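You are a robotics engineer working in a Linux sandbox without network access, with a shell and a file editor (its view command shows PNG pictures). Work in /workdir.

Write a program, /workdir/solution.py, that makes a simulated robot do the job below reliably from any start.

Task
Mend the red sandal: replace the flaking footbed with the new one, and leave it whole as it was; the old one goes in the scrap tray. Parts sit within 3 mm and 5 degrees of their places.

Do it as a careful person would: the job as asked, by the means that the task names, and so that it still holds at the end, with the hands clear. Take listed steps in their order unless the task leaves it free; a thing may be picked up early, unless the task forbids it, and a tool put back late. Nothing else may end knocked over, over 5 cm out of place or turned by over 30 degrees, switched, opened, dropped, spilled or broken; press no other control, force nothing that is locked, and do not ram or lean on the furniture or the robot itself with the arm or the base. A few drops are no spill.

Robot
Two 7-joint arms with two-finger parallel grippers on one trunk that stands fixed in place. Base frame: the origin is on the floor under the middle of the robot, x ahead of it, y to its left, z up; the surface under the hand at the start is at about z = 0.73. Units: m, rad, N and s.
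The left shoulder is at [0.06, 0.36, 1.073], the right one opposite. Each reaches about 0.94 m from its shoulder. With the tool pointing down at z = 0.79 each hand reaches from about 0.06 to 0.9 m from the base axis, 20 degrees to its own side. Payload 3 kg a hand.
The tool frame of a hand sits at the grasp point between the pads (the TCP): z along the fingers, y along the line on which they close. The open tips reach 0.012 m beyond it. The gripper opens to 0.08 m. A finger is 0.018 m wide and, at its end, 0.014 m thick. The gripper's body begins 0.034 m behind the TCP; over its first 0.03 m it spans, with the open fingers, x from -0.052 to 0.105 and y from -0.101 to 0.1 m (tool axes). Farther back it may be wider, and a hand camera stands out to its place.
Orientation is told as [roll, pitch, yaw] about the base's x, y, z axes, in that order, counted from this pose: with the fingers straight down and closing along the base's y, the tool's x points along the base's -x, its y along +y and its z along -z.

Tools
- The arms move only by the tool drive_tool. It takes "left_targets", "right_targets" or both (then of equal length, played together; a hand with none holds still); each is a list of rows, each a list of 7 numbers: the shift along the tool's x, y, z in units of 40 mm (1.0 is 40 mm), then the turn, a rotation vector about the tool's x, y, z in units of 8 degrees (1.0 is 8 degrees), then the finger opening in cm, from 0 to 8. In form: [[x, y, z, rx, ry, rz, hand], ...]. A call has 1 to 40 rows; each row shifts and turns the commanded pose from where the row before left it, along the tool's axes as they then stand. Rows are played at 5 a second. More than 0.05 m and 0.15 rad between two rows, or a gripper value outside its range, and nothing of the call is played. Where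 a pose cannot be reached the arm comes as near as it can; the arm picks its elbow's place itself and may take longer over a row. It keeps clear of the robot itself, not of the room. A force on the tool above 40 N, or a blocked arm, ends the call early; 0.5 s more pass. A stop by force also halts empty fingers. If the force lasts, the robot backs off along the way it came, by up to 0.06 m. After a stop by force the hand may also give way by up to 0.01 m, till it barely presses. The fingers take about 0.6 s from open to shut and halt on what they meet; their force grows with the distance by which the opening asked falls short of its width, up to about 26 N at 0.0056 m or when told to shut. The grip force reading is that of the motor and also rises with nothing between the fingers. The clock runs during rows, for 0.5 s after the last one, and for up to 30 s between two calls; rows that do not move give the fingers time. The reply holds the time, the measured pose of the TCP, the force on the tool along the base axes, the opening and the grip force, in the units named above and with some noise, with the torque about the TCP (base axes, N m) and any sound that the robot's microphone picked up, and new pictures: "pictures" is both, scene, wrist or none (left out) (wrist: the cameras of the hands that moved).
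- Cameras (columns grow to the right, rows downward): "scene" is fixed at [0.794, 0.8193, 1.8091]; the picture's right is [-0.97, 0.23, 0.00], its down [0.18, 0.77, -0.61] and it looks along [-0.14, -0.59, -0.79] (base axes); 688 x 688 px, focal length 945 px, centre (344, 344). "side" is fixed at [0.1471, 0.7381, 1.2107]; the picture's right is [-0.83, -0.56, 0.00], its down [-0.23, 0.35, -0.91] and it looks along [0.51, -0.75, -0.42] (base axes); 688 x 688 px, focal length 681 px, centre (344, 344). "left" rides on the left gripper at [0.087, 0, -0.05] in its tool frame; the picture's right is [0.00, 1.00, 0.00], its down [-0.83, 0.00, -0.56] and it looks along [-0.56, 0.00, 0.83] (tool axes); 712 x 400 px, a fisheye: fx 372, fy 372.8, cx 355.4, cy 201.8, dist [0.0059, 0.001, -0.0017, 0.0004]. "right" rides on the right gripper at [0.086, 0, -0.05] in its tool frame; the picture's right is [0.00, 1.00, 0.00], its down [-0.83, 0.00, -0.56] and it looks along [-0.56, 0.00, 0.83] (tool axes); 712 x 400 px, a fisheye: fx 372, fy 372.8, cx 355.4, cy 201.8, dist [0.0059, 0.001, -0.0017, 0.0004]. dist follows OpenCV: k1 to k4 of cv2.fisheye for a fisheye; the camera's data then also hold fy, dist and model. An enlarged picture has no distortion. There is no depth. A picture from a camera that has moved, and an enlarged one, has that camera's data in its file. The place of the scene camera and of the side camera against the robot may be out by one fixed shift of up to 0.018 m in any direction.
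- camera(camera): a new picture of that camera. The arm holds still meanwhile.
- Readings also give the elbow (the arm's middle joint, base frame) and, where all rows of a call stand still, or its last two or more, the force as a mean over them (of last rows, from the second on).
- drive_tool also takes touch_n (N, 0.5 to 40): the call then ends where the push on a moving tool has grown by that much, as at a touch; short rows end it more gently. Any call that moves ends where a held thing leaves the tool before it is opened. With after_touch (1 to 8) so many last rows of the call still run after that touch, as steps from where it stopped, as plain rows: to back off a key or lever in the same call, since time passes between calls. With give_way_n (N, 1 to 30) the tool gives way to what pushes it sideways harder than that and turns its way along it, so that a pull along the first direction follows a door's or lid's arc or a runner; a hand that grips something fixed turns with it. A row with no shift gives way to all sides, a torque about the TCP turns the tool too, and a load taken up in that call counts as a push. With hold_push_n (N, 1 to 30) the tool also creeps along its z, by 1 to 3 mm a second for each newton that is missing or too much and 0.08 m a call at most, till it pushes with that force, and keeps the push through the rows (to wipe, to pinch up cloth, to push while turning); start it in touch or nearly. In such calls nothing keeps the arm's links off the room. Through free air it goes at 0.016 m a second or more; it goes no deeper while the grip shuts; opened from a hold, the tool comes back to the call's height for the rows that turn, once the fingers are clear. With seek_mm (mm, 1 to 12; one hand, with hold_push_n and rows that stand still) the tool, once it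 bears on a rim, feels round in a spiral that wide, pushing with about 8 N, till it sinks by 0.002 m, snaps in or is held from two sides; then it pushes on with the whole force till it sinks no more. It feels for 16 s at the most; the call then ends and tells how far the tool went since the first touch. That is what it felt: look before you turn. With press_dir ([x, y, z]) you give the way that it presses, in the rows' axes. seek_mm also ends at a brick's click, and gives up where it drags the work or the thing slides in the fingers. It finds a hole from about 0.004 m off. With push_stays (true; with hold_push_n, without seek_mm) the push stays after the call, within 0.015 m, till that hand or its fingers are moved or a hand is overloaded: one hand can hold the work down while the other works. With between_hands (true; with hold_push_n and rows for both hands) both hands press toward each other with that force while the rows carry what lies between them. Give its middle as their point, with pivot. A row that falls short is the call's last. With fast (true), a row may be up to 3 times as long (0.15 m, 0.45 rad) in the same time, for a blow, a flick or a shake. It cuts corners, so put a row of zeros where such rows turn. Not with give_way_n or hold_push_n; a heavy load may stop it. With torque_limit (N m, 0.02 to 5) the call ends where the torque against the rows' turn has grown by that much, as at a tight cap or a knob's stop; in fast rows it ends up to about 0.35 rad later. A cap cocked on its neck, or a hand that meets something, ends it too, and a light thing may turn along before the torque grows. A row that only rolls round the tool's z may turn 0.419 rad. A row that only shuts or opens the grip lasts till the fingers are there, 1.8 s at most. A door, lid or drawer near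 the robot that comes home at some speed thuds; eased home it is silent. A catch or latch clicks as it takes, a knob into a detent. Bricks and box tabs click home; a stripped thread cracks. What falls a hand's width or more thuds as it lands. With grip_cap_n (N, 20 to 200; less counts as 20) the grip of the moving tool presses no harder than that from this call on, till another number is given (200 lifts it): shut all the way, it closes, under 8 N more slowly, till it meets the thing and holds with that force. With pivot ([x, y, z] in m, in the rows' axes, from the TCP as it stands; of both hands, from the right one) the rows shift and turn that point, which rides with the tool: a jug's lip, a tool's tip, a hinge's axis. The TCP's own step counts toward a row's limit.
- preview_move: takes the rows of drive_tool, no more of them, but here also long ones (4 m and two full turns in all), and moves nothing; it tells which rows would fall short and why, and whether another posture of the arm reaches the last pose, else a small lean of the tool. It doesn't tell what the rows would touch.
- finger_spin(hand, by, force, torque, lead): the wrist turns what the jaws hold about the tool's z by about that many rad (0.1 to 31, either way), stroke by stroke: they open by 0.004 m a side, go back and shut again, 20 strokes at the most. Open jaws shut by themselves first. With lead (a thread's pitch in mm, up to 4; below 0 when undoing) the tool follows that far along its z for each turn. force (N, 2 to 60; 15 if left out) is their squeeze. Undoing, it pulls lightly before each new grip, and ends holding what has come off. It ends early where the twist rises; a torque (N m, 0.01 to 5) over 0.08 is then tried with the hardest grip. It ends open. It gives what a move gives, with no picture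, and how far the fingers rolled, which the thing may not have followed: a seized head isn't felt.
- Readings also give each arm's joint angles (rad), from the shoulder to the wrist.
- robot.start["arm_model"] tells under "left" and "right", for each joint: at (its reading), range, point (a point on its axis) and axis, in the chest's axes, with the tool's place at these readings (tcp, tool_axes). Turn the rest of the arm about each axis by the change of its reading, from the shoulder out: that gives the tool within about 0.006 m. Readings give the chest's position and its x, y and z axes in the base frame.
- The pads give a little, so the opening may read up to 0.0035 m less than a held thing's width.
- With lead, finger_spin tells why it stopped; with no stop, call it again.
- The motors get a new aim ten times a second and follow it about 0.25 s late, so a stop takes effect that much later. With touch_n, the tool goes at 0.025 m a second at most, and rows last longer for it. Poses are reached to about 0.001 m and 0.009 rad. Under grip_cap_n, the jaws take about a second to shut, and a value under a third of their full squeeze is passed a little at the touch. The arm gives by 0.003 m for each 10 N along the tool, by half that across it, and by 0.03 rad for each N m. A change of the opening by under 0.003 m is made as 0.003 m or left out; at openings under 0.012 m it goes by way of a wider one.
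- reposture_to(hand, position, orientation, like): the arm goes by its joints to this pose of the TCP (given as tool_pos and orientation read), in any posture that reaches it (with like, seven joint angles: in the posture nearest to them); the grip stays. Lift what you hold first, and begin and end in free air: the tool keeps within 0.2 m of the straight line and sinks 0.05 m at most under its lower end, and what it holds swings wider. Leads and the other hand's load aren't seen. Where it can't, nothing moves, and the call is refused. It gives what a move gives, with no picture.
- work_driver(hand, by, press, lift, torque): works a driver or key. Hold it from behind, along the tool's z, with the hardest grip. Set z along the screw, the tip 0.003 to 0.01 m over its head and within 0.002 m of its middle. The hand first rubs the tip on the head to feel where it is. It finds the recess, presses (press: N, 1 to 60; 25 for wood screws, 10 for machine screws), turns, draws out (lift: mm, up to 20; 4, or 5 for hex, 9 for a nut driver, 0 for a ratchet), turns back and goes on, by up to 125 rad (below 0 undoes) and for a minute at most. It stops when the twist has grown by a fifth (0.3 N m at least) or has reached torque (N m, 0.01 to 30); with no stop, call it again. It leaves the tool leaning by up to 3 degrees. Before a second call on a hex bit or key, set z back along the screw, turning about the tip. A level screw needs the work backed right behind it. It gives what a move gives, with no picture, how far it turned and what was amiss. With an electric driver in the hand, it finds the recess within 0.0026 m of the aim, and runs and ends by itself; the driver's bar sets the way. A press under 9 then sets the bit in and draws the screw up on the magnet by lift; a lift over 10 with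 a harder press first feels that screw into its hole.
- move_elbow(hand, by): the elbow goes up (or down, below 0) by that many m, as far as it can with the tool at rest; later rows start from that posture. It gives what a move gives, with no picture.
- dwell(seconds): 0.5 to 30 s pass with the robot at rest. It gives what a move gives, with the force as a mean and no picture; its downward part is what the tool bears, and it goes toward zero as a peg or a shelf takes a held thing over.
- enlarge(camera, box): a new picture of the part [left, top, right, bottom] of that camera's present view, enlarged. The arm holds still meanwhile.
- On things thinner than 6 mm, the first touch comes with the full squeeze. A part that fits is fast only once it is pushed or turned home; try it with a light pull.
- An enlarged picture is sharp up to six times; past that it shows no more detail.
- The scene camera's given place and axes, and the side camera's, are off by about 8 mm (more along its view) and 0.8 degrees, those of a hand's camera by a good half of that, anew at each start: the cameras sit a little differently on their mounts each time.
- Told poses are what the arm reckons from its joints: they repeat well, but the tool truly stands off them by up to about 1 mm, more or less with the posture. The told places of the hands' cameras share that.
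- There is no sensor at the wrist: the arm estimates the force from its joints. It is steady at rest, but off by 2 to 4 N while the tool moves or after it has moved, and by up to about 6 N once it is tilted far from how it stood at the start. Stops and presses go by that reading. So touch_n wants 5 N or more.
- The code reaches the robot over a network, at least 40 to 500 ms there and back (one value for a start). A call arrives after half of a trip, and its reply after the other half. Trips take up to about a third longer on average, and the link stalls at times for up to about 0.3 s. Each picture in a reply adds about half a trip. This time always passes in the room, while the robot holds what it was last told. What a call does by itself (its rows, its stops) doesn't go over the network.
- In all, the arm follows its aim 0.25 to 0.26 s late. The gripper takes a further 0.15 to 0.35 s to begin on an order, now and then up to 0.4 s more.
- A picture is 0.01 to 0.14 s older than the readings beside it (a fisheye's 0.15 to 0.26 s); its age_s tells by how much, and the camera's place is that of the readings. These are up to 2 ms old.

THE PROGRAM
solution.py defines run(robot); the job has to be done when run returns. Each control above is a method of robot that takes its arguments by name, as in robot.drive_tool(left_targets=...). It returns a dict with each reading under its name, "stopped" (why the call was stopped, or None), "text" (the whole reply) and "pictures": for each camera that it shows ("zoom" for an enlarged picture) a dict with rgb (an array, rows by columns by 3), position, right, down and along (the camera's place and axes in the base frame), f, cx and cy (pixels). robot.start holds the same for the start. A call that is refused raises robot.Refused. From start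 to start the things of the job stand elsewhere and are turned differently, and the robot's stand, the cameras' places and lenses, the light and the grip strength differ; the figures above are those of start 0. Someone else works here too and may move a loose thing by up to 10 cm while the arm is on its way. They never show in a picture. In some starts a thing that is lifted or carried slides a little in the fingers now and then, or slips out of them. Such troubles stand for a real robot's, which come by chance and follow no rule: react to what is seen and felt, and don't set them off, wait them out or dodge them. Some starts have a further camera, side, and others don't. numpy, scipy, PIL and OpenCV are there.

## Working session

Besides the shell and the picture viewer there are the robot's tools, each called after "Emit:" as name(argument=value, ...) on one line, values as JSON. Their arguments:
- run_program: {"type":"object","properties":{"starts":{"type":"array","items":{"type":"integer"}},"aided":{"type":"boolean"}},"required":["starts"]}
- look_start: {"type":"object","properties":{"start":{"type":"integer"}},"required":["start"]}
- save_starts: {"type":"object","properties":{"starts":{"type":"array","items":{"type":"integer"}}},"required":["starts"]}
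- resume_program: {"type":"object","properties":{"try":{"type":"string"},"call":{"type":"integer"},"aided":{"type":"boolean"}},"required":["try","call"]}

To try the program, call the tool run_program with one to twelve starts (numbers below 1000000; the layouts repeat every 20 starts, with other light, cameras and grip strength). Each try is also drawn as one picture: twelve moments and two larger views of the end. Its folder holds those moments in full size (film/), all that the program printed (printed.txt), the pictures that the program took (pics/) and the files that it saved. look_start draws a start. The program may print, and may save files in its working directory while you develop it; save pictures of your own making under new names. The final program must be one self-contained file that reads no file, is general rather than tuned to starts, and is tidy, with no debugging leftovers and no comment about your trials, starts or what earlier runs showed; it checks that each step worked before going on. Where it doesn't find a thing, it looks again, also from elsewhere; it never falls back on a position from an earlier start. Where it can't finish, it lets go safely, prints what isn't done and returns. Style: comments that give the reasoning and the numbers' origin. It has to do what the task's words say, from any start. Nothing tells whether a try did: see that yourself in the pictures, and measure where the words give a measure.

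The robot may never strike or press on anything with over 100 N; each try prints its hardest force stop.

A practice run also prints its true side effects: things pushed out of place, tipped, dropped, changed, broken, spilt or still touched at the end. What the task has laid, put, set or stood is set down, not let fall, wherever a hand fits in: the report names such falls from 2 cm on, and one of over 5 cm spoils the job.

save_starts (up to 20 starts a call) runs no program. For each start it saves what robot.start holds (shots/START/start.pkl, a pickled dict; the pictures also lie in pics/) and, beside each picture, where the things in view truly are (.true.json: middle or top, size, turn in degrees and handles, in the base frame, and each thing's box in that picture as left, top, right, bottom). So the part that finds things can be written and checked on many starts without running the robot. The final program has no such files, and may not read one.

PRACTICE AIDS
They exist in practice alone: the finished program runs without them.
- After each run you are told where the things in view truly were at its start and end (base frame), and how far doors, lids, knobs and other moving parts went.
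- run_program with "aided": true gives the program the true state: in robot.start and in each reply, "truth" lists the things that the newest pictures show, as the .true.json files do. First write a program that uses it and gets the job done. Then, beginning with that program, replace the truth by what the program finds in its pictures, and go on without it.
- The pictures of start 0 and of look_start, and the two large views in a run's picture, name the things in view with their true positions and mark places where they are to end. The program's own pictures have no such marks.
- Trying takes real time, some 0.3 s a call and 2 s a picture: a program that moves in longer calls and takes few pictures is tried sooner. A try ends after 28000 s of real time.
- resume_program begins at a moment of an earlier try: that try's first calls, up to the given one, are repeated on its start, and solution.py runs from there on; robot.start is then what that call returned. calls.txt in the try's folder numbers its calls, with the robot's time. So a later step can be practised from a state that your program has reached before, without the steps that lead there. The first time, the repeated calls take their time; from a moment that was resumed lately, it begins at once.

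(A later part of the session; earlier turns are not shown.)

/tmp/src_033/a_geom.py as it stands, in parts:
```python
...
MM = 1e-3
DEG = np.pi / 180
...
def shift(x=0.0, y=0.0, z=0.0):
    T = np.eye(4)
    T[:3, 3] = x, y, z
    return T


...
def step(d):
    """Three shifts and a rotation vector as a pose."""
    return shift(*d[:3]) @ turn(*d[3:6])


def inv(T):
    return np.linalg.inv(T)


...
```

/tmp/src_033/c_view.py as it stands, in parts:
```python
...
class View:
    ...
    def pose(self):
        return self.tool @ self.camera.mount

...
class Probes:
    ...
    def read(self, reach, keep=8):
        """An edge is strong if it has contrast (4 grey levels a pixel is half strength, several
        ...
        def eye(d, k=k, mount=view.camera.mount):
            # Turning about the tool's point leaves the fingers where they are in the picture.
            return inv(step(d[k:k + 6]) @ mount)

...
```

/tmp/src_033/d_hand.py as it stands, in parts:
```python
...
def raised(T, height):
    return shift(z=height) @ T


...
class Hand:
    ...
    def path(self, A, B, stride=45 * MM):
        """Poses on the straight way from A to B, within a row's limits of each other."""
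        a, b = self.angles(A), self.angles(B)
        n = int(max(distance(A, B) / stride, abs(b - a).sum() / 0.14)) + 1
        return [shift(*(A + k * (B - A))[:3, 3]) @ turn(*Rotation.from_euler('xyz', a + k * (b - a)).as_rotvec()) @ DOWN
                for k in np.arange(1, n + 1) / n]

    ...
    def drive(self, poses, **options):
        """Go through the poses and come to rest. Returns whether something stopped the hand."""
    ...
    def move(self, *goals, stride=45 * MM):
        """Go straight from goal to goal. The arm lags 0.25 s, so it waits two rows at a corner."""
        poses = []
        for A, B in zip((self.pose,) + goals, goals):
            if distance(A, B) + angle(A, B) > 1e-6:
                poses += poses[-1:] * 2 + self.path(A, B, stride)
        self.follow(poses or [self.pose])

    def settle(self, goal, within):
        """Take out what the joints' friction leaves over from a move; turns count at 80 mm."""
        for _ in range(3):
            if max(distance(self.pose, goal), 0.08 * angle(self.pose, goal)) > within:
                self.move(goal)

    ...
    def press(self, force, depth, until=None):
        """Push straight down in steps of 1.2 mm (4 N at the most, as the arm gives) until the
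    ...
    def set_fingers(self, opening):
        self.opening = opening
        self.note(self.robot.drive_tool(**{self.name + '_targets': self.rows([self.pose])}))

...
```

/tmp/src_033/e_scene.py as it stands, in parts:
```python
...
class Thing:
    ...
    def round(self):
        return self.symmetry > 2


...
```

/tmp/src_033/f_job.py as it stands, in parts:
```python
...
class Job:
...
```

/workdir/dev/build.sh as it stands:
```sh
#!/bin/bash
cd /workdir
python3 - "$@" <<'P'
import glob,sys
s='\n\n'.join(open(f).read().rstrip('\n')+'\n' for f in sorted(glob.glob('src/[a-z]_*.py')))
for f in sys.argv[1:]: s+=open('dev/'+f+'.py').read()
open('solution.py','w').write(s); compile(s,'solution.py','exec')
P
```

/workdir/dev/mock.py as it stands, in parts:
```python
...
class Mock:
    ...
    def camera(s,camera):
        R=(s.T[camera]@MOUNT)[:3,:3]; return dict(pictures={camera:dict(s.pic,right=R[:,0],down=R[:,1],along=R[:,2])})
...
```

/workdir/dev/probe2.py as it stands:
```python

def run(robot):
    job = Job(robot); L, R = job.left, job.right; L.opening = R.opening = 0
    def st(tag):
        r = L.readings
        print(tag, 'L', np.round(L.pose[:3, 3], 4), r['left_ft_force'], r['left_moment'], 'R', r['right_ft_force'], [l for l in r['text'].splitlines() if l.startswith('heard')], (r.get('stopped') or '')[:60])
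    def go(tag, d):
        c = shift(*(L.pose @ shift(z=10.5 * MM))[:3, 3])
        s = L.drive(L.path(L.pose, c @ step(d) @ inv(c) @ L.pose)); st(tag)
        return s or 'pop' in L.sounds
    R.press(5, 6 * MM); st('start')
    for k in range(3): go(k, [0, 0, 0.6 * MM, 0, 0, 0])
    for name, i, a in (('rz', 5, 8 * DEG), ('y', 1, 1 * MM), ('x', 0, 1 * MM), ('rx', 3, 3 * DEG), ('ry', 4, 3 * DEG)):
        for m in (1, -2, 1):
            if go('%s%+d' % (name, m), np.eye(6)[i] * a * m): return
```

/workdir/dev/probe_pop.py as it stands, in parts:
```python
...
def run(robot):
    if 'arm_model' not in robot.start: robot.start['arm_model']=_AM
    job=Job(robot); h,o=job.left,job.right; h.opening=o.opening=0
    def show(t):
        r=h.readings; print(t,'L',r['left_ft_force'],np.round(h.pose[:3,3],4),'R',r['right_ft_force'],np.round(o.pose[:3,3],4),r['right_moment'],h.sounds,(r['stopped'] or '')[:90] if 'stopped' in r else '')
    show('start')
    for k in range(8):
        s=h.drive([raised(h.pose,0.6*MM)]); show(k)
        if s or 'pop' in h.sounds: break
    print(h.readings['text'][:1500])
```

Emit:
resume_program(try="033_start200", call=103, aided=true)

```text
start 200: the program ran to its end; ended at 204 s after 21 calls; force stops 0; side effects: rs toe strap is still touched; rs cap1 is still touched; picture: runs/042_start200/film.png
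truly, at the start (base frame, m): red sandal sole middle [0.611, 0.072, 0.747], turned -92.0 degrees; new footbed middle [0.622, 0.34, 0.748], turned 0.0 degrees; heel pad middle [0.613, 0.162, 0.757], turned -92.0 degrees; toe strap middle [0.609, 0.017, 0.775], turned -92.0 degrees; ankle strap middle [0.613, 0.15, 0.786], turned -92.0 degrees; brass cap middle [0.551, 0.019, 0.763], turned -92.0 degrees; brass cap middle [0.667, 0.015, 0.763], turned -92.0 degrees; brass cap middle [0.563, 0.133, 0.763], turned -92.0 degrees; brass cap middle [0.661, 0.13, 0.763], turned -92.0 degrees; flaking footbed middle [0.611, 0.072, 0.751], turned -92.0 degrees; scrap tray top [0.584, -0.197, 0.734], turned -95.0 degrees; scrap tray middle [0.584, -0.197, 0.745], turned -95.0 degrees; leaflet middle [0.879, 0.112, 0.863], turned -88.0 degrees
truly, at the end (base frame, m): red sandal sole middle [0.5, 0.031, 0.747], turned 0.0 degrees; new footbed middle [0.622, 0.34, 0.748], turned 0.0 degrees; heel pad middle [0.41, 0.033, 0.757], turned -5.0 degrees; toe strap middle [0.555, 0.031, 0.775], turned 0.0 degrees; ankle strap middle [0.422, 0.033, 0.786], turned -1.0 degrees; brass cap middle [0.554, -0.027, 0.763], turned 0.0 degrees; brass cap middle [0.555, 0.089, 0.763], turned 6.0 degrees; brass cap middle [0.439, -0.017, 0.763], turned 0.0 degrees; brass cap middle [0.445, 0.135, 0.736], turned -1.0 degrees; flaking footbed middle [0.5, 0.031, 0.751], turned -1.0 degrees; scrap tray middle [0.584, -0.197, 0.745], turned -95.0 degrees; leaflet middle [0.879, 0.112, 0.863], turned -88.0 degrees
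start L [0.556  0.0924 0.7735] [1.6, 2.8, 0.5] [-0.11, 0.09, 0.11] R [-3.9, -1.0, 18.6] [] 
0 L [0.556  0.0924 0.7735] [1.5, 2.8, 0.5] [-0.12, 0.07, 0.11] R [-3.7, -0.9, 18.5] [] 
1 L [0.556  0.0924 0.7736] [2.3, 3.0, -3.0] [-0.13, 0.08, 0.1] R [-3.8, -0.9, 18.7] [] 
2 L [0.556  0.0924 0.7736] [2.8, 2.8, -5.1] [-0.1, 0.06, 0.11] R [-3.8, -0.9, 18.9] [] 
rz+1 L [0.5555 0.0923 0.7737] [1.4, 2.1, -5.7] [-0.07, 0.03, 0.11] R [-3.3, -0.6, 18.2] [] 
rz-2 L [0.5564 0.0923 0.7738] [2.6, 2.3, -7.1] [-0.09, 0.03, 0.18] R [-3.6, -1.1, 18.8] [] 
rz+1 L [0.5559 0.0922 0.7739] [-0.2, 2.5, -7.3] [-0.08, -0.09, 0.26] R [-3.6, -0.8, 18.6] [] 
y+1 L [0.5559 0.0923 0.7739] [0.8, 0.8, -5.4] [-0.1, -0.07, 0.25] R [-3.4, -0.6, 18.7] [] 
y-2 L [0.5559 0.0922 0.7739] [-2.2, 5.2, -4.4] [-0.05, -0.06, 0.24] R [-3.1, -0.5, 18.4] [] 
y+1 L [0.5559 0.0922 0.7739] [-0.5, 3.0, -4.3] [-0.08, -0.06, 0.25] R [-3.9, -1.0, 18.8] [] 
x+1 L [0.556  0.0922 0.7739] [-3.4, 1.2, -3.7] [-0.08, -0.04, 0.25] R [-3.6, -0.9, 18.5] [] 
x-2 L [0.5559 0.0923 0.7739] [1.9, -0.3, -5.2] [-0.1, -0.07, 0.26] R [-3.8, -0.8, 18.7] [] 
x+1 L [0.5559 0.0922 0.7739] [-1.1, 1.9, -4.2] [-0.08, -0.09, 0.27] R [-3.6, -0.8, 18.7] [] 
rx+1 L [0.5558 0.0919 0.7742] [0.9, 4.6, -4.5] [-0.3, 0.06, 0.22] R [-3.5, -0.9, 18.5] [] 
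rx-2 L [0.5556 0.0928 0.7739] [0.3, 2.0, -3.1] [-0.12, 0.06, 0.17] R [-3.9, -1.1, 18.6] [] 
rx+1 L [0.5557 0.0921 0.774 ] [1.2, 2.9, -4.5] [-0.12, 0.05, 0.12] R [-3.4, -0.6, 18.6] [] 
ry+1 L [0.5562 0.0921 0.7742] [-0.5, 3.2, -4.9] [-0.17, -0.26, 0.18] R [-3.2, -0.5, 18.3] [] 
ry-2 L [0.5553 0.0919 0.7748] [2.0, 1.7, -2.8] [-0.12, 0.13, 0.04] R [-3.2, -0.6, 18.7] [] 
ry+1 L [0.5558 0.092  0.775 ] [2.4, 1.8, -3.4] [-0.05, 0.04, -0.05] R [-3.4, -0.9, 18.7] []
```

```bash
cd /workdir; python3 - <<'P'
s=open('dev/probe2.py').read()
s=s.replace("(('rz', 5, 8 * DEG), ('y', 1, 1 * MM), ('x', 0, 1 * MM), ('rx', 3, 3 * DEG), ('ry', 4, 3 * DEG))","(('rz', 5, 8 * DEG),)")
s+='''    for k in range(8):
        if go(k, [0, 0, 0.6 * MM, 0, 0, 0]): return
'''
open('dev/probe2.py','w').write(s)
P
dev/build.sh probe2; grep -h -B12 "10?" /dev/null; grep -n "pop_off  hand" runs/0[1-3]*_start*/spy.txt | cut -c1-120
```

```text
runs/028_start3/spy.txt:350:[286 514s]   pop_off  hand F -7.1 holder F 13.6
runs/028_start8/spy.txt:193:[164 275s]   pop_off  hand F -1.9 holder F 11.9
runs/028_start8/spy.txt:942:[727 1176s]   pop_off  hand F -0.8 holder F 11.4
runs/032_start6/spy.txt:62:[112 172s]   pop_off  hand F 0.0 holder F 11.4
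```

Emit:
resume_program(try="033_start200", call=103, aided=true)

```text
start 200: the program ran to its end; ended at 200 s after 17 calls; force stops 0; side effects: rs toe strap is still touched; rs cap1 is still touched; picture: runs/043_start200/film.png
truly, at the start (base frame, m): red sandal sole middle [0.611, 0.072, 0.747], turned -92.0 degrees; new footbed middle [0.622, 0.34, 0.748], turned 0.0 degrees; heel pad middle [0.613, 0.162, 0.757], turned -92.0 degrees; toe strap middle [0.609, 0.017, 0.775], turned -92.0 degrees; ankle strap middle [0.613, 0.15, 0.786], turned -92.0 degrees; brass cap middle [0.551, 0.019, 0.763], turned -92.0 degrees; brass cap middle [0.667, 0.015, 0.763], turned -92.0 degrees; brass cap middle [0.563, 0.133, 0.763], turned -92.0 degrees; brass cap middle [0.661, 0.13, 0.763], turned -92.0 degrees; flaking footbed middle [0.611, 0.072, 0.751], turned -92.0 degrees; scrap tray top [0.584, -0.197, 0.734], turned -95.0 degrees; scrap tray middle [0.584, -0.197, 0.745], turned -95.0 degrees; leaflet middle [0.879, 0.112, 0.863], turned -88.0 degrees
truly, at the end (base frame, m): red sandal sole middle [0.5, 0.031, 0.749], turned 0.0 degrees; new footbed middle [0.622, 0.34, 0.748], turned 0.0 degrees; heel pad middle [0.41, 0.032, 0.758], turned -5.0 degrees; toe strap middle [0.555, 0.03, 0.776], turned 0.0 degrees; ankle strap middle [0.422, 0.032, 0.788], turned -1.0 degrees; brass cap middle [0.555, -0.028, 0.763], turned 0.0 degrees; brass cap middle [0.555, 0.089, 0.765], turned 3.0 degrees; brass cap middle [0.44, -0.018, 0.764], turned 0.0 degrees; brass cap middle [0.445, 0.135, 0.736], turned -1.0 degrees; flaking footbed middle [0.5, 0.031, 0.753], turned -1.0 degrees; scrap tray middle [0.584, -0.197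, 0.745], turned -95.0 degrees; leaflet middle [0.879, 0.112, 0.863], turned -88.0 degrees
start L [0.556  0.0924 0.7735] [1.5, 2.8, 0.4] [-0.13, 0.09, 0.11] R [-3.9, -1.1, 18.7] [] 
0 L [0.556  0.0924 0.7735] [1.4, 2.9, 0.5] [-0.12, 0.06, 0.12] R [-3.6, -0.9, 18.5] [] 
1 L [0.556  0.0924 0.7736] [2.3, 3.0, -3.0] [-0.13, 0.08, 0.1] R [-3.8, -0.9, 18.7] [] 
2 L [0.556  0.0924 0.7736] [2.9, 3.0, -5.1] [-0.13, 0.07, 0.11] R [-3.8, -0.9, 18.8] [] 
rz+1 L [0.5556 0.0923 0.7737] [1.8, 2.3, -5.7] [-0.05, 0.02, 0.11] R [-3.9, -1.0, 18.9] [] 
rz-2 L [0.5564 0.0923 0.7738] [2.4, 2.4, -6.8] [-0.09, 0.04, 0.17] R [-3.6, -1.2, 18.9] [] 
rz+1 L [0.5559 0.0922 0.7739] [0.1, 2.9, -6.7] [-0.07, -0.07, 0.28] R [-3.4, -0.7, 18.7] [] 
0 L [0.5559 0.0922 0.7739] [0.2, 3.2, -6.9] [-0.05, -0.06, 0.28] R [-3.4, -0.7, 18.6] [] 
1 L [0.5555 0.0921 0.7742] [0.6, 3.4, -9.2] [-0.06, -0.08, 0.3] R [-3.6, -0.9, 18.9] [] 
2 L [0.5556 0.092  0.7743] [0.5, 3.4, -9.4] [-0.03, -0.06, 0.28] R [-3.4, -0.9, 18.9] [] 
3 L [0.5557 0.0918 0.7749] [1.2, 3.0, -10.9] [0.0, 0.01, 0.27] R [-3.7, -1.4, 19.6] [] 
4 L [0.5557 0.0919 0.7749] [1.1, 3.1, -10.8] [-0.02, 0.0, 0.27] R [-3.5, -1.4, 19.5] [] 
5 L [0.5557 0.0916 0.7757] [1.1, 3.1, -12.1] [0.0, -0.02, 0.28] R [-3.7, -2.0, 20.2] [] 
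6 L [0.5558 0.0916 0.7761] [1.7, 3.3, -13.0] [0.01, 0.02, 0.26] R [-4.2, -2.8, 21.2] [] 
7 L [0.556  0.0917 0.7764] [1.7, 3.2, -13.1] [0.02, 0.02, 0.26] R [-4.2, -2.9, 21.4] []
```

```bash
cd /workdir; grep -v 'fit.*detect\|gaps\|clearance' runs/028_start3/spy.txt | awk '/^\[27[0-9] /,/^\[30[0-9] /' | cut -c1-170 | head -24; echo; grep -v 'fit.*detect\|gaps\|clearance' runs/032_start6/spy.txt | sed -n 52,70p | cut -c1-170; cat dev/x2.py | head -50
```

```text
[276 502s]   press left F 9.8 [0.7135 0.0257 0.8098]
[276 502s] pop_off ['right', 'left'] real 898
[286 514s]   pop_off  hand F -7.1 holder F 13.6
[287 514s]     ['heard: pop', 'stopped in row 9 (left hand): the force on the tool passed its limit at 40 N (the readings are from after the stop); the commanded pose is 
[287 516s]   !! set_aside the right front cap did not come up
[287 516s] recover ['the right front cap'] real 934
[289 519s]   shut right gap 12.7 gf 39.8
[289 519s] unload ['right'] real 938
[294 525s]   fit 253 see_hold brass cap sup 0.60 moved [-0.6  0.5 -0. ] [-0.2  1.4  0. ] err [-0.6 -0.2  0.1] yaw 91/1 tilt 1/5
[294 525s]   fit 254 see_hold brass cap sup 0.61 moved [-0.   0.6 -0.1] [-0.2  5.3  0.1] err [-0.6 -0.2 -0. ] yaw 91/1 tilt 5/5
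[295 528s]   creep right  at [ 0.701 -0.095  0.747] [ -0. -19.  91.] off [ 0.5  0.1 -0. ] F 2.0
[299 532s] find ['the right front cap'] real 955
[310 548s]     reposture right 0.021 [0.282, -0.2669, 1.2941] 
[312 549s]   DETECT the right front cap sup 0.58 [ 0.7   -0.092  0.73 ] err [-0.9 -1.2  0.4] yaw 85/1 tilt 0/0
[315 565s]     reposture right 0.003 [0.297, -0.266, 1.2771] 
[324 576s]     reposture right 0.096 [0.2849, -0.278, 1.295] 
[326 578s]   DETECT the right front cap sup 0.61 [ 0.7   -0.092  0.73 ] err [-0.7 -0.9  0.1] yaw 85/1 tilt 0/0
[326 578s]   fit 359 explained brass cap sup 0.74 moved [0.4 0.8 0.6] [0. 0. 0.] err [-0.3 -0.1  0.7] yaw 85/1 tilt 0/0
[326 578s]   fit 360 explained brass cap sup 0.62 moved [-0.4  0.2  0.7] [0. 0. 0.] err [-1.1 -0.7  0.8] yaw 85/1 tilt 0/0
[326 578s]   fit 361 explained brass cap sup 0.73 moved [-0.1 -0.3  0.1] [0. 0. 0.] err [-0.9 -1.2  0.2] yaw 85/1 tilt 0/0
[326 578s]   fit 362 explained brass cap sup 0.57 moved [ 0.1  0.9 -0.9] [ 0. -0.  0.] err [-0.6  0.  -0.7] yaw 85/1 tilt 180/0
[326 578s]   fit 363 explained brass cap sup 0.52 moved [-0.5 -0.  -0.8] [ 0. -0.  0.] err [-1.2 -0.9 -0.7] yaw 85/1 tilt 180/0
[326 578s]   fit 364 explained brass cap sup 0.56 moved [ 0.2 -0.4 -1.4] [ 0. -0.  0.] err [-0.5 -1.3 -1.3] yaw 85/1 tilt 180/0
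[326 578s]   FOUND the right front cap [ 0.7   -0.092  0.73 ] err [-0.7 -0.9 -0. ] yaw 85/1 tilt 0/0

[102 162s] pop_off ['left', 'right'] real 347
[112 172s]   pop_off  hand F 0.0 holder F 11.4
[117 180s]     reposture right 0.173 [0.1299, -0.3549, 1.3922] 
[118 182s] FAULT ('set_aside', 'left front', 'drop', 0.15, 1) [0.551 0.066 0.783]
[120 184s]   shut left gap 0.0 gf 32.2
[121 184s]    now [([0.553, -0.058, 0.763], -1.0, 0), ([0.541, 0.078, 0.736], 70.0, 180), ([0.439, -0.046, 0.763], -1.0, 0), ([0.445, 0.106, 0.736], -2.0, 0)]
[121 184s]   !! set_aside induced slip
[121 184s] recover ['the left front cap'] real 401
[122 185s]   shut left gap 0.0 gf 30.9
[123 187s] find ['the left front cap'] real 403
[130 196s]     reposture left 0.016 [0.1911, 0.283, 1.3619] 
[136 201s]   DETECT the left front cap sup 0.47 [0.542 0.078 0.732] err [ 1.3 -0.1  1.6] yaw -91/70 tilt 0/180
[148 225s]   DETECT the left front cap sup 0.48 [0.542 0.078 0.732] err [ 1.4 -0.1  2.3] yaw -89/70 tilt 0/180
[148 225s]   fit 129 explained brass cap sup 0.33 moved [-1.1 -0.3  2.7] [-0.  0. -0.] err [ 0.3 -0.5  5. ] yaw -89/70 tilt 0/180
[148 225s]   fit 130 explained brass cap sup 0.56 moved [-0.4  1.1  2.8] [-0.  0. -0.] err [1.  1.  5.1] yaw -89/70 tilt 0/180
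[148 225s]   fit 131 explained brass cap sup 0.55 moved [ 0.9 -0.2  2.9] [-0.  0. -0.] err [ 2.3 -0.3  5.2] yaw -89/70 tilt 0/180
[148 225s]   fit 132 explained brass cap sup 0.45 moved [-1.4 -0.6  1.5] [-0.  0. -0.] err [ 0.  -0.7  3.9] yaw -89/70 tilt 180/180
[148 225s]   fit 133 explained brass cap sup 0.62 moved [-0.6  1.2  1. ] [-0.  0. -0.] err [0.8 1.1 3.4] yaw -89/70 tilt 180/180
[148 225s]   fit 134 explained brass cap sup 0.61 moved [ 1.  -0.   1.2] [-0.  0. -0.] err [ 2.4 -0.1  3.6] yaw -89/70 tilt 180/180

def run(robot):
    rd = dict(robot.start); L, R = Hand(robot, rd, 'left'), Hand(robot, rd, 'right'); L.opening = R.opening = 0
    def st(tag):
        print(tag, rd['clock'], rd['right_tool_pos'], rd['right_ft_force'], rd['right_moment'], R.gap, rd['right_gripper_force'], rd['stopped'], [l for l in rd['text'].split('\n') if not l.startswith(('left_', 'right_', 'chest', 'clock', 'stops so', 'left joints', 'right joints'))])
    st('start')
    R.drive(R.path(R.pose, raised(R.pose, 6 * MM), 2 * MM)); st('up')
    R.drive(R.path(R.pose, R.pose @ BACK)); st('back')
```

```bash
cd /workdir; cat > dev/probe2.py <<'E'

def run(robot):
    job = Job(robot); L, R = job.left, job.right; L.opening = R.opening = 0
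    def st(tag):
        r = L.readings
        print(tag, 'L', np.round(L.pose[:3, 3], 4), r['left_ft_force'], r['left_moment'], 'R', r['right_ft_force'], [l for l in r['text'].splitlines() if l.startswith('heard')], (r.get('stopped') or '')[:60])
    def go(tag, d):
        c = shift(*(L.pose @ shift(z=10.5 * MM))[:3, 3])
        s = L.drive(L.path(L.pose, c @ step(d) @ inv(c) @ L.pose)); st(tag)
        return s or 'pop' in L.sounds
    R.press(5, 6 * MM); st('start')
    for k in range(14):
        if go(k, [0, 0, 0.4 * MM, 0, 0, 0]): return
E
dev/build.sh probe2
```

```text
(no output)
```

Emit:
resume_program(try="034_start200", call=102, aided=true)

```text
start 200: the program ran to its end; ended at 194 s after 8 calls; force stops 0; side effects: rs toe strap is still touched; rs cap1 is still touched; picture: runs/044_start200/film.png
truly, at the start (base frame, m): red sandal sole middle [0.611, 0.072, 0.747], turned -92.0 degrees; new footbed middle [0.622, 0.34, 0.748], turned 0.0 degrees; heel pad middle [0.613, 0.162, 0.757], turned -92.0 degrees; toe strap middle [0.609, 0.017, 0.775], turned -92.0 degrees; ankle strap middle [0.613, 0.15, 0.786], turned -92.0 degrees; brass cap middle [0.551, 0.019, 0.763], turned -92.0 degrees; brass cap middle [0.667, 0.015, 0.763], turned -92.0 degrees; brass cap middle [0.563, 0.133, 0.763], turned -92.0 degrees; brass cap middle [0.661, 0.13, 0.763], turned -92.0 degrees; flaking footbed middle [0.611, 0.072, 0.751], turned -92.0 degrees; scrap tray top [0.584, -0.197, 0.734], turned -95.0 degrees; scrap tray middle [0.584, -0.197, 0.745], turned -95.0 degrees; leaflet middle [0.879, 0.112, 0.863], turned -88.0 degrees
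truly, at the end (base frame, m): red sandal sole middle [0.5, 0.031, 0.747], turned -1.0 degrees; new footbed middle [0.622, 0.34, 0.748], turned 0.0 degrees; heel pad middle [0.41, 0.033, 0.757], turned -7.0 degrees; toe strap middle [0.555, 0.031, 0.775], turned 0.0 degrees; ankle strap middle [0.422, 0.033, 0.786], turned -1.0 degrees; brass cap middle [0.554, -0.027, 0.763], turned -1.0 degrees; brass cap middle [0.555, 0.089, 0.765], turned -1.0 degrees; brass cap middle [0.439, -0.017, 0.763], turned -1.0 degrees; brass cap middle [0.445, 0.135, 0.736], turned -1.0 degrees; flaking footbed middle [0.5, 0.031, 0.751], turned -1.0 degrees; scrap tray top [0.584, -0.197, 0.734], turned -95.0 degrees; scrap tray middle [0.584, -0.197, 0.745], turned -95.0 degrees; leaflet middle [0.879, 0.112, 0.863], turned -88.0 degrees
start L [0.556  0.0928 0.7737] [0.9, 1.1, 0.8] [0.1, 0.0, 0.19] R [-3.6, -0.5, 18.4] [] 
0 L [0.556  0.0928 0.7737] [1.1, 0.9, 0.8] [0.12, 0.01, 0.19] R [-3.5, -0.4, 18.4] [] 
1 L [0.556  0.0928 0.7737] [1.1, 0.8, 0.6] [0.12, 0.0, 0.2] R [-3.5, -0.3, 18.3] [] 
2 L [0.556  0.0928 0.7737] [1.5, 0.9, -2.2] [0.11, -0.02, 0.2] R [-3.6, -0.4, 18.3] [] 
3 L [0.556  0.0928 0.7737] [1.2, 1.1, -2.6] [0.12, -0.02, 0.2] R [-3.6, -0.3, 18.4] [] 
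4 L [0.5552 0.0929 0.7759] [-1.3, 0.8, 1.5] [0.11, -0.11, 0.2] R [-3.1, -0.1, 18.2] ['heard: pop']
```

```bash
cd /workdir; cat > dev/probe2.py <<'E'

def run(robot):
    job = Job(robot); L, R = job.left, job.right; L.opening = R.opening = 0
    def st(tag):
        r = L.readings
        print(tag, 'L', np.round(L.pose[:3, 3], 4), r['left_ft_force'], r['left_moment'], 'R', r['right_ft_force'][2], [l for l in r['text'].splitlines() if l.startswith('heard')], (r.get('stopped') or '')[:60])
    def go(tag, d):
        c = shift(*(L.pose @ shift(z=10.5 * MM))[:3, 3])
        s = L.drive(L.path(L.pose, c @ step(d) @ inv(c) @ L.pose)); st(tag)
        return s or 'pop' in L.sounds
    R.press(5, 6 * MM); st('start'); T = L.pose
    L.set_fingers(25 * MM); L.move(T @ shift(z=-15 * MM)); L.move(shift(0, 1.0 * MM, 1.5 * MM) @ T); L.settle(shift(0, 1.0 * MM, 1.5 * MM) @ T, 0.4 * MM); L.set_fingers(0); st('regrip')
    for k in range(8):
        if go(k, [0, 0, 0.6 * MM, 0, 0, 0]): return
    for name, i, a in (('y', 1, 1.5 * MM), ('x', 0, 1.5 * MM), ('rx', 3, 4 * DEG), ('ry', 4, 3 * DEG)):
        for m in (1, -2, 1):
            if go('%s%+d' % (name, m), np.eye(6)[i] * a * m + [0, 0, 0.2 * MM, 0, 0, 0]): return
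E
dev/build.sh probe2
```

```text
(no output)
```

Emit:
resume_program(try="033_start200", call=103, aided=true)

```text
start 200: the program ran to its end; ended at 215 s after 29 calls; force stops 1, the hardest at 40 N; side effects: rs toe strap is still touched; picture: runs/045_start200/film.png
truly, at the start (base frame, m): red sandal sole middle [0.611, 0.072, 0.747], turned -92.0 degrees; new footbed middle [0.622, 0.34, 0.748], turned 0.0 degrees; heel pad middle [0.613, 0.162, 0.757], turned -92.0 degrees; toe strap middle [0.609, 0.017, 0.775], turned -92.0 degrees; ankle strap middle [0.613, 0.15, 0.786], turned -92.0 degrees; brass cap middle [0.551, 0.019, 0.763], turned -92.0 degrees; brass cap middle [0.667, 0.015, 0.763], turned -92.0 degrees; brass cap middle [0.563, 0.133, 0.763], turned -92.0 degrees; brass cap middle [0.661, 0.13, 0.763], turned -92.0 degrees; flaking footbed middle [0.611, 0.072, 0.751], turned -92.0 degrees; scrap tray top [0.584, -0.197, 0.734], turned -95.0 degrees; scrap tray middle [0.584, -0.197, 0.745], turned -95.0 degrees; leaflet middle [0.879, 0.112, 0.863], turned -88.0 degrees
truly, at the end (base frame, m): red sandal sole middle [0.501, 0.031, 0.747], turned -1.0 degrees; new footbed middle [0.622, 0.34, 0.748], turned 0.0 degrees; heel pad middle [0.412, 0.033, 0.757], turned -5.0 degrees; toe strap middle [0.557, 0.03, 0.774], turned -1.0 degrees; ankle strap middle [0.423, 0.032, 0.786], turned -1.0 degrees; brass cap middle [0.555, -0.028, 0.763], turned -1.0 degrees; brass cap middle [0.557, 0.088, 0.763], turned -1.0 degrees; brass cap middle [0.44, -0.017, 0.763], turned -1.0 degrees; brass cap middle [0.445, 0.135, 0.736], turned -1.0 degrees; flaking footbed middle [0.501, 0.031, 0.751], turned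 -1.0 degrees; scrap tray middle [0.584, -0.197, 0.745], turned -95.0 degrees; leaflet middle [0.879, 0.112, 0.863], turned -88.0 degrees
start L [0.556  0.0924 0.7735] [1.5, 2.8, 0.4] [-0.13, 0.09, 0.11] R 18.7 [] 
regrip L [0.5559 0.0932 0.7751] [-0.1, 1.7, -0.7] [-0.05, 0.09, 0.11] R 18.3 [] 
0 L [0.5559 0.0932 0.7751] [2.3, 2.0, -3.5] [-0.01, 0.06, 0.12] R 19.2 [] 
1 L [0.5559 0.0932 0.7751] [1.9, 2.6, -4.3] [-0.01, 0.06, 0.12] R 18.9 [] 
2 L [0.5559 0.0932 0.7752] [2.3, 2.7, -6.7] [0.01, 0.06, 0.12] R 19.1 [] 
3 L [0.5563 0.093  0.7758] [1.0, 0.8, -8.1] [0.12, 0.03, 0.11] R 19.2 [] 
4 L [0.5564 0.0928 0.7765] [2.1, 1.8, -8.6] [0.1, 0.04, 0.13] R 19.9 [] 
5 L [0.5565 0.0928 0.7766] [2.1, 1.9, -8.5] [0.09, 0.03, 0.12] R 19.9 [] 
6 L [0.5564 0.0927 0.7773] [2.3, 2.2, -13.1] [0.09, 0.02, 0.12] R 20.5 [] 
7 L [0.5565 0.0926 0.7778] [2.4, 2.5, -13.4] [0.1, 0.03, 0.12] R 20.9 [] 
y+1 L [0.556 0.093 0.778] [2.7, -1.7, -14.5] [0.03, 0.01, 0.1] R 20.9 [] 
y-2 L [0.5564 0.0929 0.7784] [2.2, 4.6, -13.3] [0.15, -0.01, 0.09] R 21.6 [] 
y+1 L [0.5564 0.0929 0.7784] [1.9, 2.0, -14.2] [0.11, -0.04, 0.11] R 21.7 [] 
x+1 L [0.5574 0.0929 0.7787] [0.0, 0.9, -13.1] [0.1, -0.06, 0.1] R 20.7 [] 
x-2 L [0.5556 0.093  0.7789] [1.9, 0.7, -12.2] [0.2, -0.01, 0.12] R 21.2 [] 
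x+1 L [0.5564 0.0929 0.7791] [1.0, -0.6, -13.6] [0.18, -0.02, 0.09] R 21.4 [] 
rx+1 L [0.5564 0.0922 0.7799] [2.0, 3.1, -11.8] [0.04, 0.13, 0.03] R 22.1 [] 
rx-2 L [0.5563 0.0934 0.7799] [3.3, 3.7, -13.5] [-0.07, 0.16, -0.04] R 21.7 [] 
rx+1 L [0.5562 0.0931 0.7799] [3.1, 2.9, -11.2] [0.07, 0.17, -0.05] R 21.5 [] 
ry+1 L [0.5565 0.0928 0.7805] [2.3, 2.2, -12.3] [0.1, 0.11, 0.04] R 21.6 [] 
ry-2 L [0.5565 0.0915 0.7838] [-1.2, 2.1, -1.2] [-0.09, -0.05, 0.17] R 8.0 [] stopped in row 3 (right hand): the force on the tool passed
```

```bash
cd /workdir; cat > dev/probe2.py <<'E'

def run(robot):
    job = Job(robot); L, R = job.left, job.right; L.opening = R.opening = 0
    def st(tag):
        r = L.readings; rep = robot.camera(camera='left')
        c = min((t for t in rep['truth'] if t['name'] == 'brass cap'), key=lambda t: np.linalg.norm(t['centre'] - L.pose[:3, 3]))
        print(tag, 'L', np.round(L.pose[:3, 3], 4), r['left_ft_force'], r['left_moment'], 'R', r['right_ft_force'][2], [l for l in r['text'].splitlines() if l.startswith('heard')], (r.get('stopped') or '')[:60], c['centre'], c['yaw'], c['tilt'])
    def go(tag, d):
        c = shift(*(L.pose @ shift(z=10.5 * MM))[:3, 3])
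        s = L.drive(L.path(L.pose, c @ step(d) @ inv(c) @ L.pose)); st(tag)
        return s or 'pop' in L.sounds
    st('start')
    for k in range(3):
        if go('rz', np.eye(6)[5] * 8 * DEG): return
    for k in range(7):
        if go(k, [0, 0, 0.6 * MM, 0, 0, 0]): return
E
dev/build.sh probe2
```

```text
(no output)
```

Emit:
resume_program(try="034_start200", call=102, aided=true)

```text
start 200: the program ran to its end; ended at 196 s after 17 calls; force stops 0; side effects: rs toe strap is still touched; rs cap1 is still touched; picture: runs/046_start200/film.png
truly, at the start (base frame, m): red sandal sole middle [0.611, 0.072, 0.747], turned -92.0 degrees; new footbed middle [0.622, 0.34, 0.748], turned 0.0 degrees; heel pad middle [0.613, 0.162, 0.757], turned -92.0 degrees; toe strap middle [0.609, 0.017, 0.775], turned -92.0 degrees; ankle strap middle [0.613, 0.15, 0.786], turned -92.0 degrees; brass cap middle [0.551, 0.019, 0.763], turned -92.0 degrees; brass cap middle [0.667, 0.015, 0.763], turned -92.0 degrees; brass cap middle [0.563, 0.133, 0.763], turned -92.0 degrees; brass cap middle [0.661, 0.13, 0.763], turned -92.0 degrees; flaking footbed middle [0.611, 0.072, 0.751], turned -92.0 degrees; scrap tray top [0.584, -0.197, 0.734], turned -95.0 degrees; scrap tray middle [0.584, -0.197, 0.745], turned -95.0 degrees; leaflet middle [0.879, 0.112, 0.863], turned -88.0 degrees
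truly, at the end (base frame, m): red sandal sole middle [0.5, 0.031, 0.747], turned -1.0 degrees; new footbed middle [0.622, 0.34, 0.748], turned 0.0 degrees; heel pad middle [0.41, 0.033, 0.757], turned -7.0 degrees; toe strap middle [0.556, 0.03, 0.775], turned -1.0 degrees; ankle strap middle [0.422, 0.033, 0.786], turned -1.0 degrees; brass cap middle [0.554, -0.027, 0.763], turned -1.0 degrees; brass cap middle [0.555, 0.089, 0.765], turned 13.0 degrees; brass cap middle [0.439, -0.017, 0.763], turned -1.0 degrees; brass cap middle [0.445, 0.135, 0.736], turned -1.0 degrees; flaking footbed middle [0.5, 0.031, 0.751], turned -1.0 degrees; scrap tray middle [0.584, -0.197, 0.745], turned -95.0 degrees; leaflet middle [0.879, 0.112, 0.863], turned -88.0 degrees
start L [0.556  0.0928 0.7737] [0.3, 0.8, 0.8] [0.12, 0.01, 0.18] R 11.2 []  [0.555, 0.089, 0.763] -1.0 0
rz L [0.5555 0.0926 0.7737] [0.4, 1.8, -1.2] [-0.07, -0.02, 0.12] R 11.2 []  [0.555, 0.089, 0.763] 5.0 0
rz L [0.5549 0.0925 0.7737] [2.0, 0.3, -1.7] [0.0, 0.26, 0.06] R 11.1 []  [0.555, 0.089, 0.763] 11.0 0
rz L [0.5544 0.093  0.7739] [1.3, 1.8, -0.8] [0.12, 0.21, 0.02] R 10.7 []  [0.555, 0.089, 0.763] 13.0 0
0 L [0.5544 0.093  0.7739] [1.4, 2.4, -0.9] [0.1, 0.22, 0.01] R 10.6 []  [0.555, 0.089, 0.763] 13.0 0
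1 L [0.5544 0.093  0.7739] [0.9, 3.4, -2.6] [0.11, 0.2, 0.0] R 10.6 []  [0.555, 0.089, 0.763] 13.0 0
2 L [0.5544 0.093  0.7739] [1.2, 3.6, -2.8] [0.1, 0.23, 0.0] R 10.7 []  [0.555, 0.089, 0.763] 13.0 0
3 L [0.5544 0.0929 0.7739] [1.7, 3.6, -5.2] [0.1, 0.23, 0.01] R 10.8 []  [0.555, 0.089, 0.763] 13.0 0
4 L [0.5539 0.0928 0.7754] [0.4, 4.0, -4.0] [0.12, 0.15, 0.03] R 10.4 ['heard: pop']  [0.555, 0.089, 0.765] 13.0 0
```

Emit:
resume_program(try="033_start200", call=103, aided=true)

```text
start 200: the program ran to its end; ended at 195 s after 21 calls; force stops 0; side effects: rs toe strap is still touched; rs cap1 is still touched; picture: runs/047_start200/film.png
truly, at the start (base frame, m): red sandal sole middle [0.611, 0.072, 0.747], turned -92.0 degrees; new footbed middle [0.622, 0.34, 0.748], turned 0.0 degrees; heel pad middle [0.613, 0.162, 0.757], turned -92.0 degrees; toe strap middle [0.609, 0.017, 0.775], turned -92.0 degrees; ankle strap middle [0.613, 0.15, 0.786], turned -92.0 degrees; brass cap middle [0.551, 0.019, 0.763], turned -92.0 degrees; brass cap middle [0.667, 0.015, 0.763], turned -92.0 degrees; brass cap middle [0.563, 0.133, 0.763], turned -92.0 degrees; brass cap middle [0.661, 0.13, 0.763], turned -92.0 degrees; flaking footbed middle [0.611, 0.072, 0.751], turned -92.0 degrees; scrap tray top [0.584, -0.197, 0.734], turned -95.0 degrees; scrap tray middle [0.584, -0.197, 0.745], turned -95.0 degrees; leaflet middle [0.879, 0.112, 0.863], turned -88.0 degrees
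truly, at the end (base frame, m): red sandal sole middle [0.5, 0.031, 0.748], turned 0.0 degrees; new footbed middle [0.622, 0.34, 0.748], turned 0.0 degrees; heel pad middle [0.41, 0.032, 0.757], turned -5.0 degrees; toe strap middle [0.555, 0.03, 0.775], turned 0.0 degrees; ankle strap middle [0.422, 0.031, 0.787], turned -1.0 degrees; brass cap middle [0.555, -0.027, 0.763], turned 0.0 degrees; brass cap middle [0.555, 0.089, 0.764], turned 15.0 degrees; brass cap middle [0.44, -0.018, 0.763], turned 0.0 degrees; brass cap middle [0.445, 0.135, 0.736], turned -1.0 degrees; flaking footbed middle [0.5, 0.031, 0.752], turned -1.0 degrees; scrap tray middle [0.584, -0.197, 0.745], turned -95.0 degrees; leaflet middle [0.879, 0.112, 0.863], turned -88.0 degrees
start L [0.556  0.0924 0.7735] [0.9, 2.8, 0.5] [-0.13, 0.09, 0.1] R 11.6 []  [0.555, 0.089, 0.763] -1.0 0
rz L [0.5556 0.0924 0.7736] [2.4, 3.1, 0.1] [-0.09, 0.24, 0.08] R 11.5 []  [0.555, 0.089, 0.763] 6.0 0
rz L [0.555  0.0922 0.7736] [1.6, 1.2, 0.6] [0.02, 0.13, 0.07] R 11.3 []  [0.555, 0.089, 0.763] 12.0 0
rz L [0.5542 0.0927 0.7737] [1.3, 2.7, 1.0] [0.2, 0.18, 0.01] R 10.8 []  [0.555, 0.089, 0.763] 15.0 0
0 L [0.5541 0.0926 0.7737] [-0.1, 4.1, 1.0] [0.22, 0.22, 0.05] R 10.6 []  [0.555, 0.089, 0.763] 15.0 0
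1 L [0.5542 0.0926 0.7737] [0.3, 3.8, -1.3] [0.24, 0.19, 0.05] R 10.8 []  [0.555, 0.089, 0.763] 15.0 0
2 L [0.5541 0.0926 0.7738] [0.9, 3.7, -4.0] [0.23, 0.19, 0.07] R 10.9 []  [0.555, 0.089, 0.763] 15.0 0
3 L [0.5541 0.0926 0.7738] [0.8, 3.8, -3.8] [0.23, 0.19, 0.07] R 10.9 []  [0.555, 0.089, 0.763] 15.0 0
4 L [0.554  0.0924 0.7742] [1.1, 3.5, -6.1] [0.26, 0.18, 0.05] R 11.5 []  [0.555, 0.089, 0.763] 15.0 0
5 L [0.554  0.0922 0.7742] [0.9, 3.7, -5.9] [0.25, 0.17, 0.07] R 11.4 []  [0.555, 0.089, 0.763] 15.0 0
6 L [0.5539 0.0921 0.7745] [1.1, 3.6, -6.4] [0.26, 0.17, 0.06] R 11.8 []  [0.555, 0.089, 0.764] 15.0 0
```

```bash
cd /workdir; cat > dev/probe2.py <<'E'

def run(robot):
    job = Job(robot); L, R = job.left, job.right; L.opening = R.opening = 0
    def st(tag):
        r = L.readings
        print(tag, 'L', np.round(L.pose[:3, 3], 4), r['left_ft_force'], 'R', r['right_ft_force'], L.sounds, R.sounds, (r.get('stopped') or '')[:60])
    T, H = L.pose, R.pose
    def pull(tag):
        for k in range(8):
            s = L.drive([raised(L.pose, 0.7 * MM)])
            if s or 'pop' in L.sounds: break
        st('%s %d' % (tag, k))
        if 'pop' in L.sounds: return True
        L.move(T)
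    def hold(d):
        L.set_fingers(25 * MM); R.move(raised(H, 5 * MM)); R.move(shift(*d) @ raised(H, 3 * MM)); L.move(T); L.set_fingers(0); R.press(14, 12 * MM); st('held')
    L.press(12, 6 * MM); st('pushed'); L.move(T)
    if pull('after push'): return
    hold([5 * MM, 0, 0])
    if pull('holder +x'): return
    hold([-7 * MM, 0, 0])
    if pull('holder -x'): return
    hold([0, -8 * MM, 0])
    if pull('holder -y'): return
E
dev/build.sh probe2
```

```text
(no output)
```

Emit:
resume_program(try="033_start200", call=103, aided=true)

```text
start 200: the program crashed; ended at 248 s after 58 calls; force stops 2, the hardest at 40 N; side effects: rs toe strap is still touched; picture: runs/048_start200/film.png
truly, at the start (base frame, m): red sandal sole middle [0.611, 0.072, 0.747], turned -92.0 degrees; new footbed middle [0.622, 0.34, 0.748], turned 0.0 degrees; heel pad middle [0.613, 0.162, 0.757], turned -92.0 degrees; toe strap middle [0.609, 0.017, 0.775], turned -92.0 degrees; ankle strap middle [0.613, 0.15, 0.786], turned -92.0 degrees; brass cap middle [0.551, 0.019, 0.763], turned -92.0 degrees; brass cap middle [0.667, 0.015, 0.763], turned -92.0 degrees; brass cap middle [0.563, 0.133, 0.763], turned -92.0 degrees; brass cap middle [0.661, 0.13, 0.763], turned -92.0 degrees; flaking footbed middle [0.611, 0.072, 0.751], turned -92.0 degrees; scrap tray top [0.584, -0.197, 0.734], turned -95.0 degrees; scrap tray middle [0.584, -0.197, 0.745], turned -95.0 degrees; leaflet middle [0.879, 0.112, 0.863], turned -88.0 degrees
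truly, at the end (base frame, m): red sandal sole middle [0.501, 0.031, 0.747], turned -1.0 degrees; new footbed middle [0.622, 0.34, 0.748], turned 0.0 degrees; heel pad middle [0.411, 0.034, 0.757], turned -6.0 degrees; toe strap middle [0.556, 0.03, 0.775], turned -1.0 degrees; ankle strap middle [0.423, 0.033, 0.786], turned -2.0 degrees; brass cap middle [0.554, -0.028, 0.763], turned -1.0 degrees; brass cap middle [0.557, 0.088, 0.763], turned -1.0 degrees; brass cap middle [0.439, -0.017, 0.763], turned -1.0 degrees; brass cap middle [0.445, 0.135, 0.736], turned -1.0 degrees; flaking footbed middle [0.501, 0.031, 0.751], turned -2.0 degrees; scrap tray middle [0.584, -0.197, 0.745], turned -95.0 degrees; leaflet middle [0.879, 0.112, 0.863], turned -88.0 degrees
pushed L [0.556  0.0924 0.7735] [-2.8, 3.3, 12.6] R [-1.1, 0.0, 11.1]   
after push 7 L [0.556  0.0924 0.7735] [1.5, 3.0, -2.6] R [-1.5, -0.1, 11.5]   
held L [0.5559 0.0923 0.7734] [-0.3, 3.5, 3.1] R [-1.7, 1.7, 18.1]   
holder +x 7 L [0.5558 0.0918 0.7755] [1.0, 2.2, -11.0] R [-2.7, -0.5, 20.2]   
held L [0.5557 0.0942 0.781 ] [-0.8, -0.1, -0.7] R [-2.8, 0.6, 14.5]   
holder -x 7 L [0.5558 0.0937 0.7856] [0.5, 0.0, 1.4] R [-2.5, 0.7, 14.3]   
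Traceback (most recent call last):
  File "solution.py", line 1835, in run
    hold([0, -8 * MM, 0])
    ~~~~^^^^^^^^^^^^^^^^^
  File "solution.py", line 1828, in hold
    L.set_fingers(25 * MM); R.move(raised(H, 5 * MM)); R.move(shift(*d) @ raised(H, 3 * MM)); L.move(T); L.set_fingers(0); R.press(14, 12 * MM); st('held')
                            ~~~~~~^^^^^^^^^^^^^^^^^^^
  File "solution.py", line 888, in move
    self.follow(poses or [self.pose])
    ~~~~~~~~~~~^^^^^^^^^^^^^^^^^^^^^^
  File "solution.py", line 874, in follow
    raise Setback(f'the {self.name} hand was stopped ({self.readings["stopped"]})')
<run_path>.Setback: the right hand was stopped (stopped in row 2 (right hand): the force on the tool passed its limit at 40 N (the readings are from after the stop); the commanded pose is now the measured one)
```

```bash
cd /workdir; cat > dev/pops2.py <<'E'
import glob,re,collections
for f in sorted(glob.glob('runs/0[1-3]*_start*/spy.txt')):
    cur=None;inpop=False;last=''
    for l in open(f):
        m=re.match(r'\[(\d+) ',l)
        if not m: continue
        k=re.search(r"\] (set_aside|put_on|slide|scrap|recover) \['the (.*?)'\]",l)
        if k: cur=k.group(1)+' '+k.group(2)
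        if 'pop_off [' in l: inpop=True
        elif re.search(r'  pop_off ',l): inpop=False
        elif "['heard" in l or "'heard" in l or 'passed its limit' in l:
            s=re.findall(r"heard: [^']*",l)+re.findall(r"\((\w+) hand\): the force",l)
            if s==['heard: pop'] and inpop: continue
            if s==['heard: snap'] and cur.startswith('put_on') and 'cap' in cur: continue
            if any('thud' in x for x in s): continue
            print(f[5:-8],m.group(1),cur,s,'inpop' if inpop else '','| after',last[:60])
        if not re.search(r'fit|reposture|heard',l): last=l.split(']',1)[1].strip()
E
python3 dev/pops2.py | cut -c1-190 | head -40
```

```text
011_start0 55 set_aside left rear cap ['heard: pop']  | after press right F 12.0 [0.5543 0.0171 0.8095]
011_start0 82 set_aside left front cap ['heard: pop']  | after press right F 13.1 [0.5541 0.0166 0.8095]
011_start0 109 set_aside right rear cap ['heard: pop']  | after press left F 12.6 [0.5559 0.0462 0.8091]
012_start0 60 set_aside left rear cap ['heard: pop']  | after press right F 13.8 [0.5543 0.0162 0.8094]
012_start0 78 set_aside left front cap ['right']  | after shut left gap 13.0 gf 26.3
012_start0 78 set_aside left front cap ['right']  | after ['stopped in row 6 (right hand): the force on the tool passe
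012_start21 57 set_aside left rear cap ['heard: pop']  | after press right F 13.8 [ 0.5557 -0.0149  0.8099]
012_start21 81 set_aside left front cap ['heard: pop', 'right']  | after press right F 12.6 [ 0.5543 -0.0147  0.8095]
012_start21 81 set_aside left front cap ['right']  | after press right F 12.6 [ 0.5543 -0.0147  0.8095]
012_start25 58 set_aside left rear cap ['heard: pop']  | after press right F 12.5 [ 0.6455 -0.0138  0.8099]
012_start25 85 set_aside left front cap ['heard: pop']  | after press right F 12.0 [ 0.6472 -0.0138  0.8098]
012_start25 111 set_aside right rear cap ['heard: pop']  | after press left F 14.0 [0.6466 0.015  0.8093]
012_start25 137 set_aside right front cap ['heard: pop']  | after press left F 14.0 [0.6474 0.0153 0.8093]
012_start28 58 set_aside left rear cap ['heard: pop', 'right']  | after press right F 12.6 [ 0.5543 -0.0047  0.8094]
012_start28 58 set_aside left rear cap ['right']  | after press right F 12.6 [ 0.5543 -0.0047  0.8094]
013_start0 62 set_aside left rear cap ['heard: pop']  | after press right F 13.5 [0.5501 0.0478 0.8091]
013_start0 89 set_aside left front cap ['heard: pop']  | after press right F 10.1 [0.555  0.0383 0.8099]
013_start0 117 set_aside right rear cap ['heard: pop']  | after press left F 10.1 [0.5487 0.0162 0.8089]
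013_start0 144 set_aside right front cap ['heard: pop']  | after press left F 10.6 [0.5559 0.025  0.8097]
013_start21 59 set_aside left rear cap ['heard: pop']  | after press right F 9.9 [0.549  0.0145 0.8095]
013_start28 64 set_aside left rear cap ['heard: pop']  | after press right F 12.4 [0.5497 0.0269 0.8094]
013_start28 93 set_aside left front cap ['heard: pop']  | after press right F 10.2 [0.5563 0.0156 0.81  ]
013_start28 122 set_aside right rear cap ['heard: pop']  | after press left F 12.2 [ 0.5464 -0.0052  0.8097]
013_start28 149 set_aside right front cap ['heard: pop']  | after press left F 9.9 [0.5548 0.0051 0.8106]
013_start28 151 set_aside right front cap ['right']  | after press left F 9.9 [0.5548 0.0051 0.8106]
013_start28 151 set_aside right front cap ['right']  | after ['stopped in row 21 (right hand): the force on the tool pass
014_start21 60 set_aside left rear cap ['heard: pop']  | after press right F 9.1 [0.5506 0.0082 0.8103]
014_start21 87 set_aside left front cap ['heard: pop']  | after press right F 11.0 [ 0.5571 -0.0066  0.8105]
014_start21 115 set_aside right rear cap ['heard: pop']  | after press left F 10.8 [ 0.5495 -0.0083  0.8099]
014_start21 143 set_aside right front cap ['heard: pop']  | after press left F 9.5 [0.5566 0.0057 0.81  ]
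014_start22 59 set_aside left rear cap ['heard: pop']  | after press right F 10.3 [0.5482 0.0086 0.8101]
014_start22 85 set_aside left front cap ['heard: pop']  | after press right F 10.5 [ 0.5542 -0.0037  0.8104]
014_start22 113 set_aside right rear cap ['heard: pop']  | after press left F 9.0 [ 0.5472 -0.0082  0.8102]
014_start22 139 set_aside right front cap ['heard: pop']  | after press left F 11.0 [0.555  0.0056 0.8102]
014_start23 62 set_aside left rear cap ['heard: pop']  | after press right F 12.4 [0.5477 0.0088 0.8098]
014_start23 89 set_aside left front cap ['heard: pop']  | after press right F 12.6 [ 0.554  -0.0063  0.81  ]
014_start23 116 set_aside right rear cap ['heard: pop']  | after press left F 10.3 [ 0.5476 -0.0079  0.8102]
014_start23 143 set_aside right front cap ['heard: pop']  | after press left F 9.4 [0.5545 0.0049 0.8102]
014_start24 61 set_aside left rear cap ['heard: pop']  | after press right F 9.9 [0.5489 0.0085 0.8106]
014_start24 88 set_aside left front cap ['heard: pop']  | after press right F 10.1 [ 0.5553 -0.006   0.8106]Traceback (most recent call last):
  File "/workdir/dev/pops2.py", line 16, in <module>
    print(f[5:-8],m.group(1),cur,s,'inpop' if inpop else '','| after',last[:60])
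    ~~~~~^^^^^^^^^^^^^^^^^^^^^^^^^^^^^^^^^^^^^^^^^^^^^^^^^^^^^^^^^^^^^^^^^^^^^^^
BrokenPipeError: [Errno 32] Broken pipe
```

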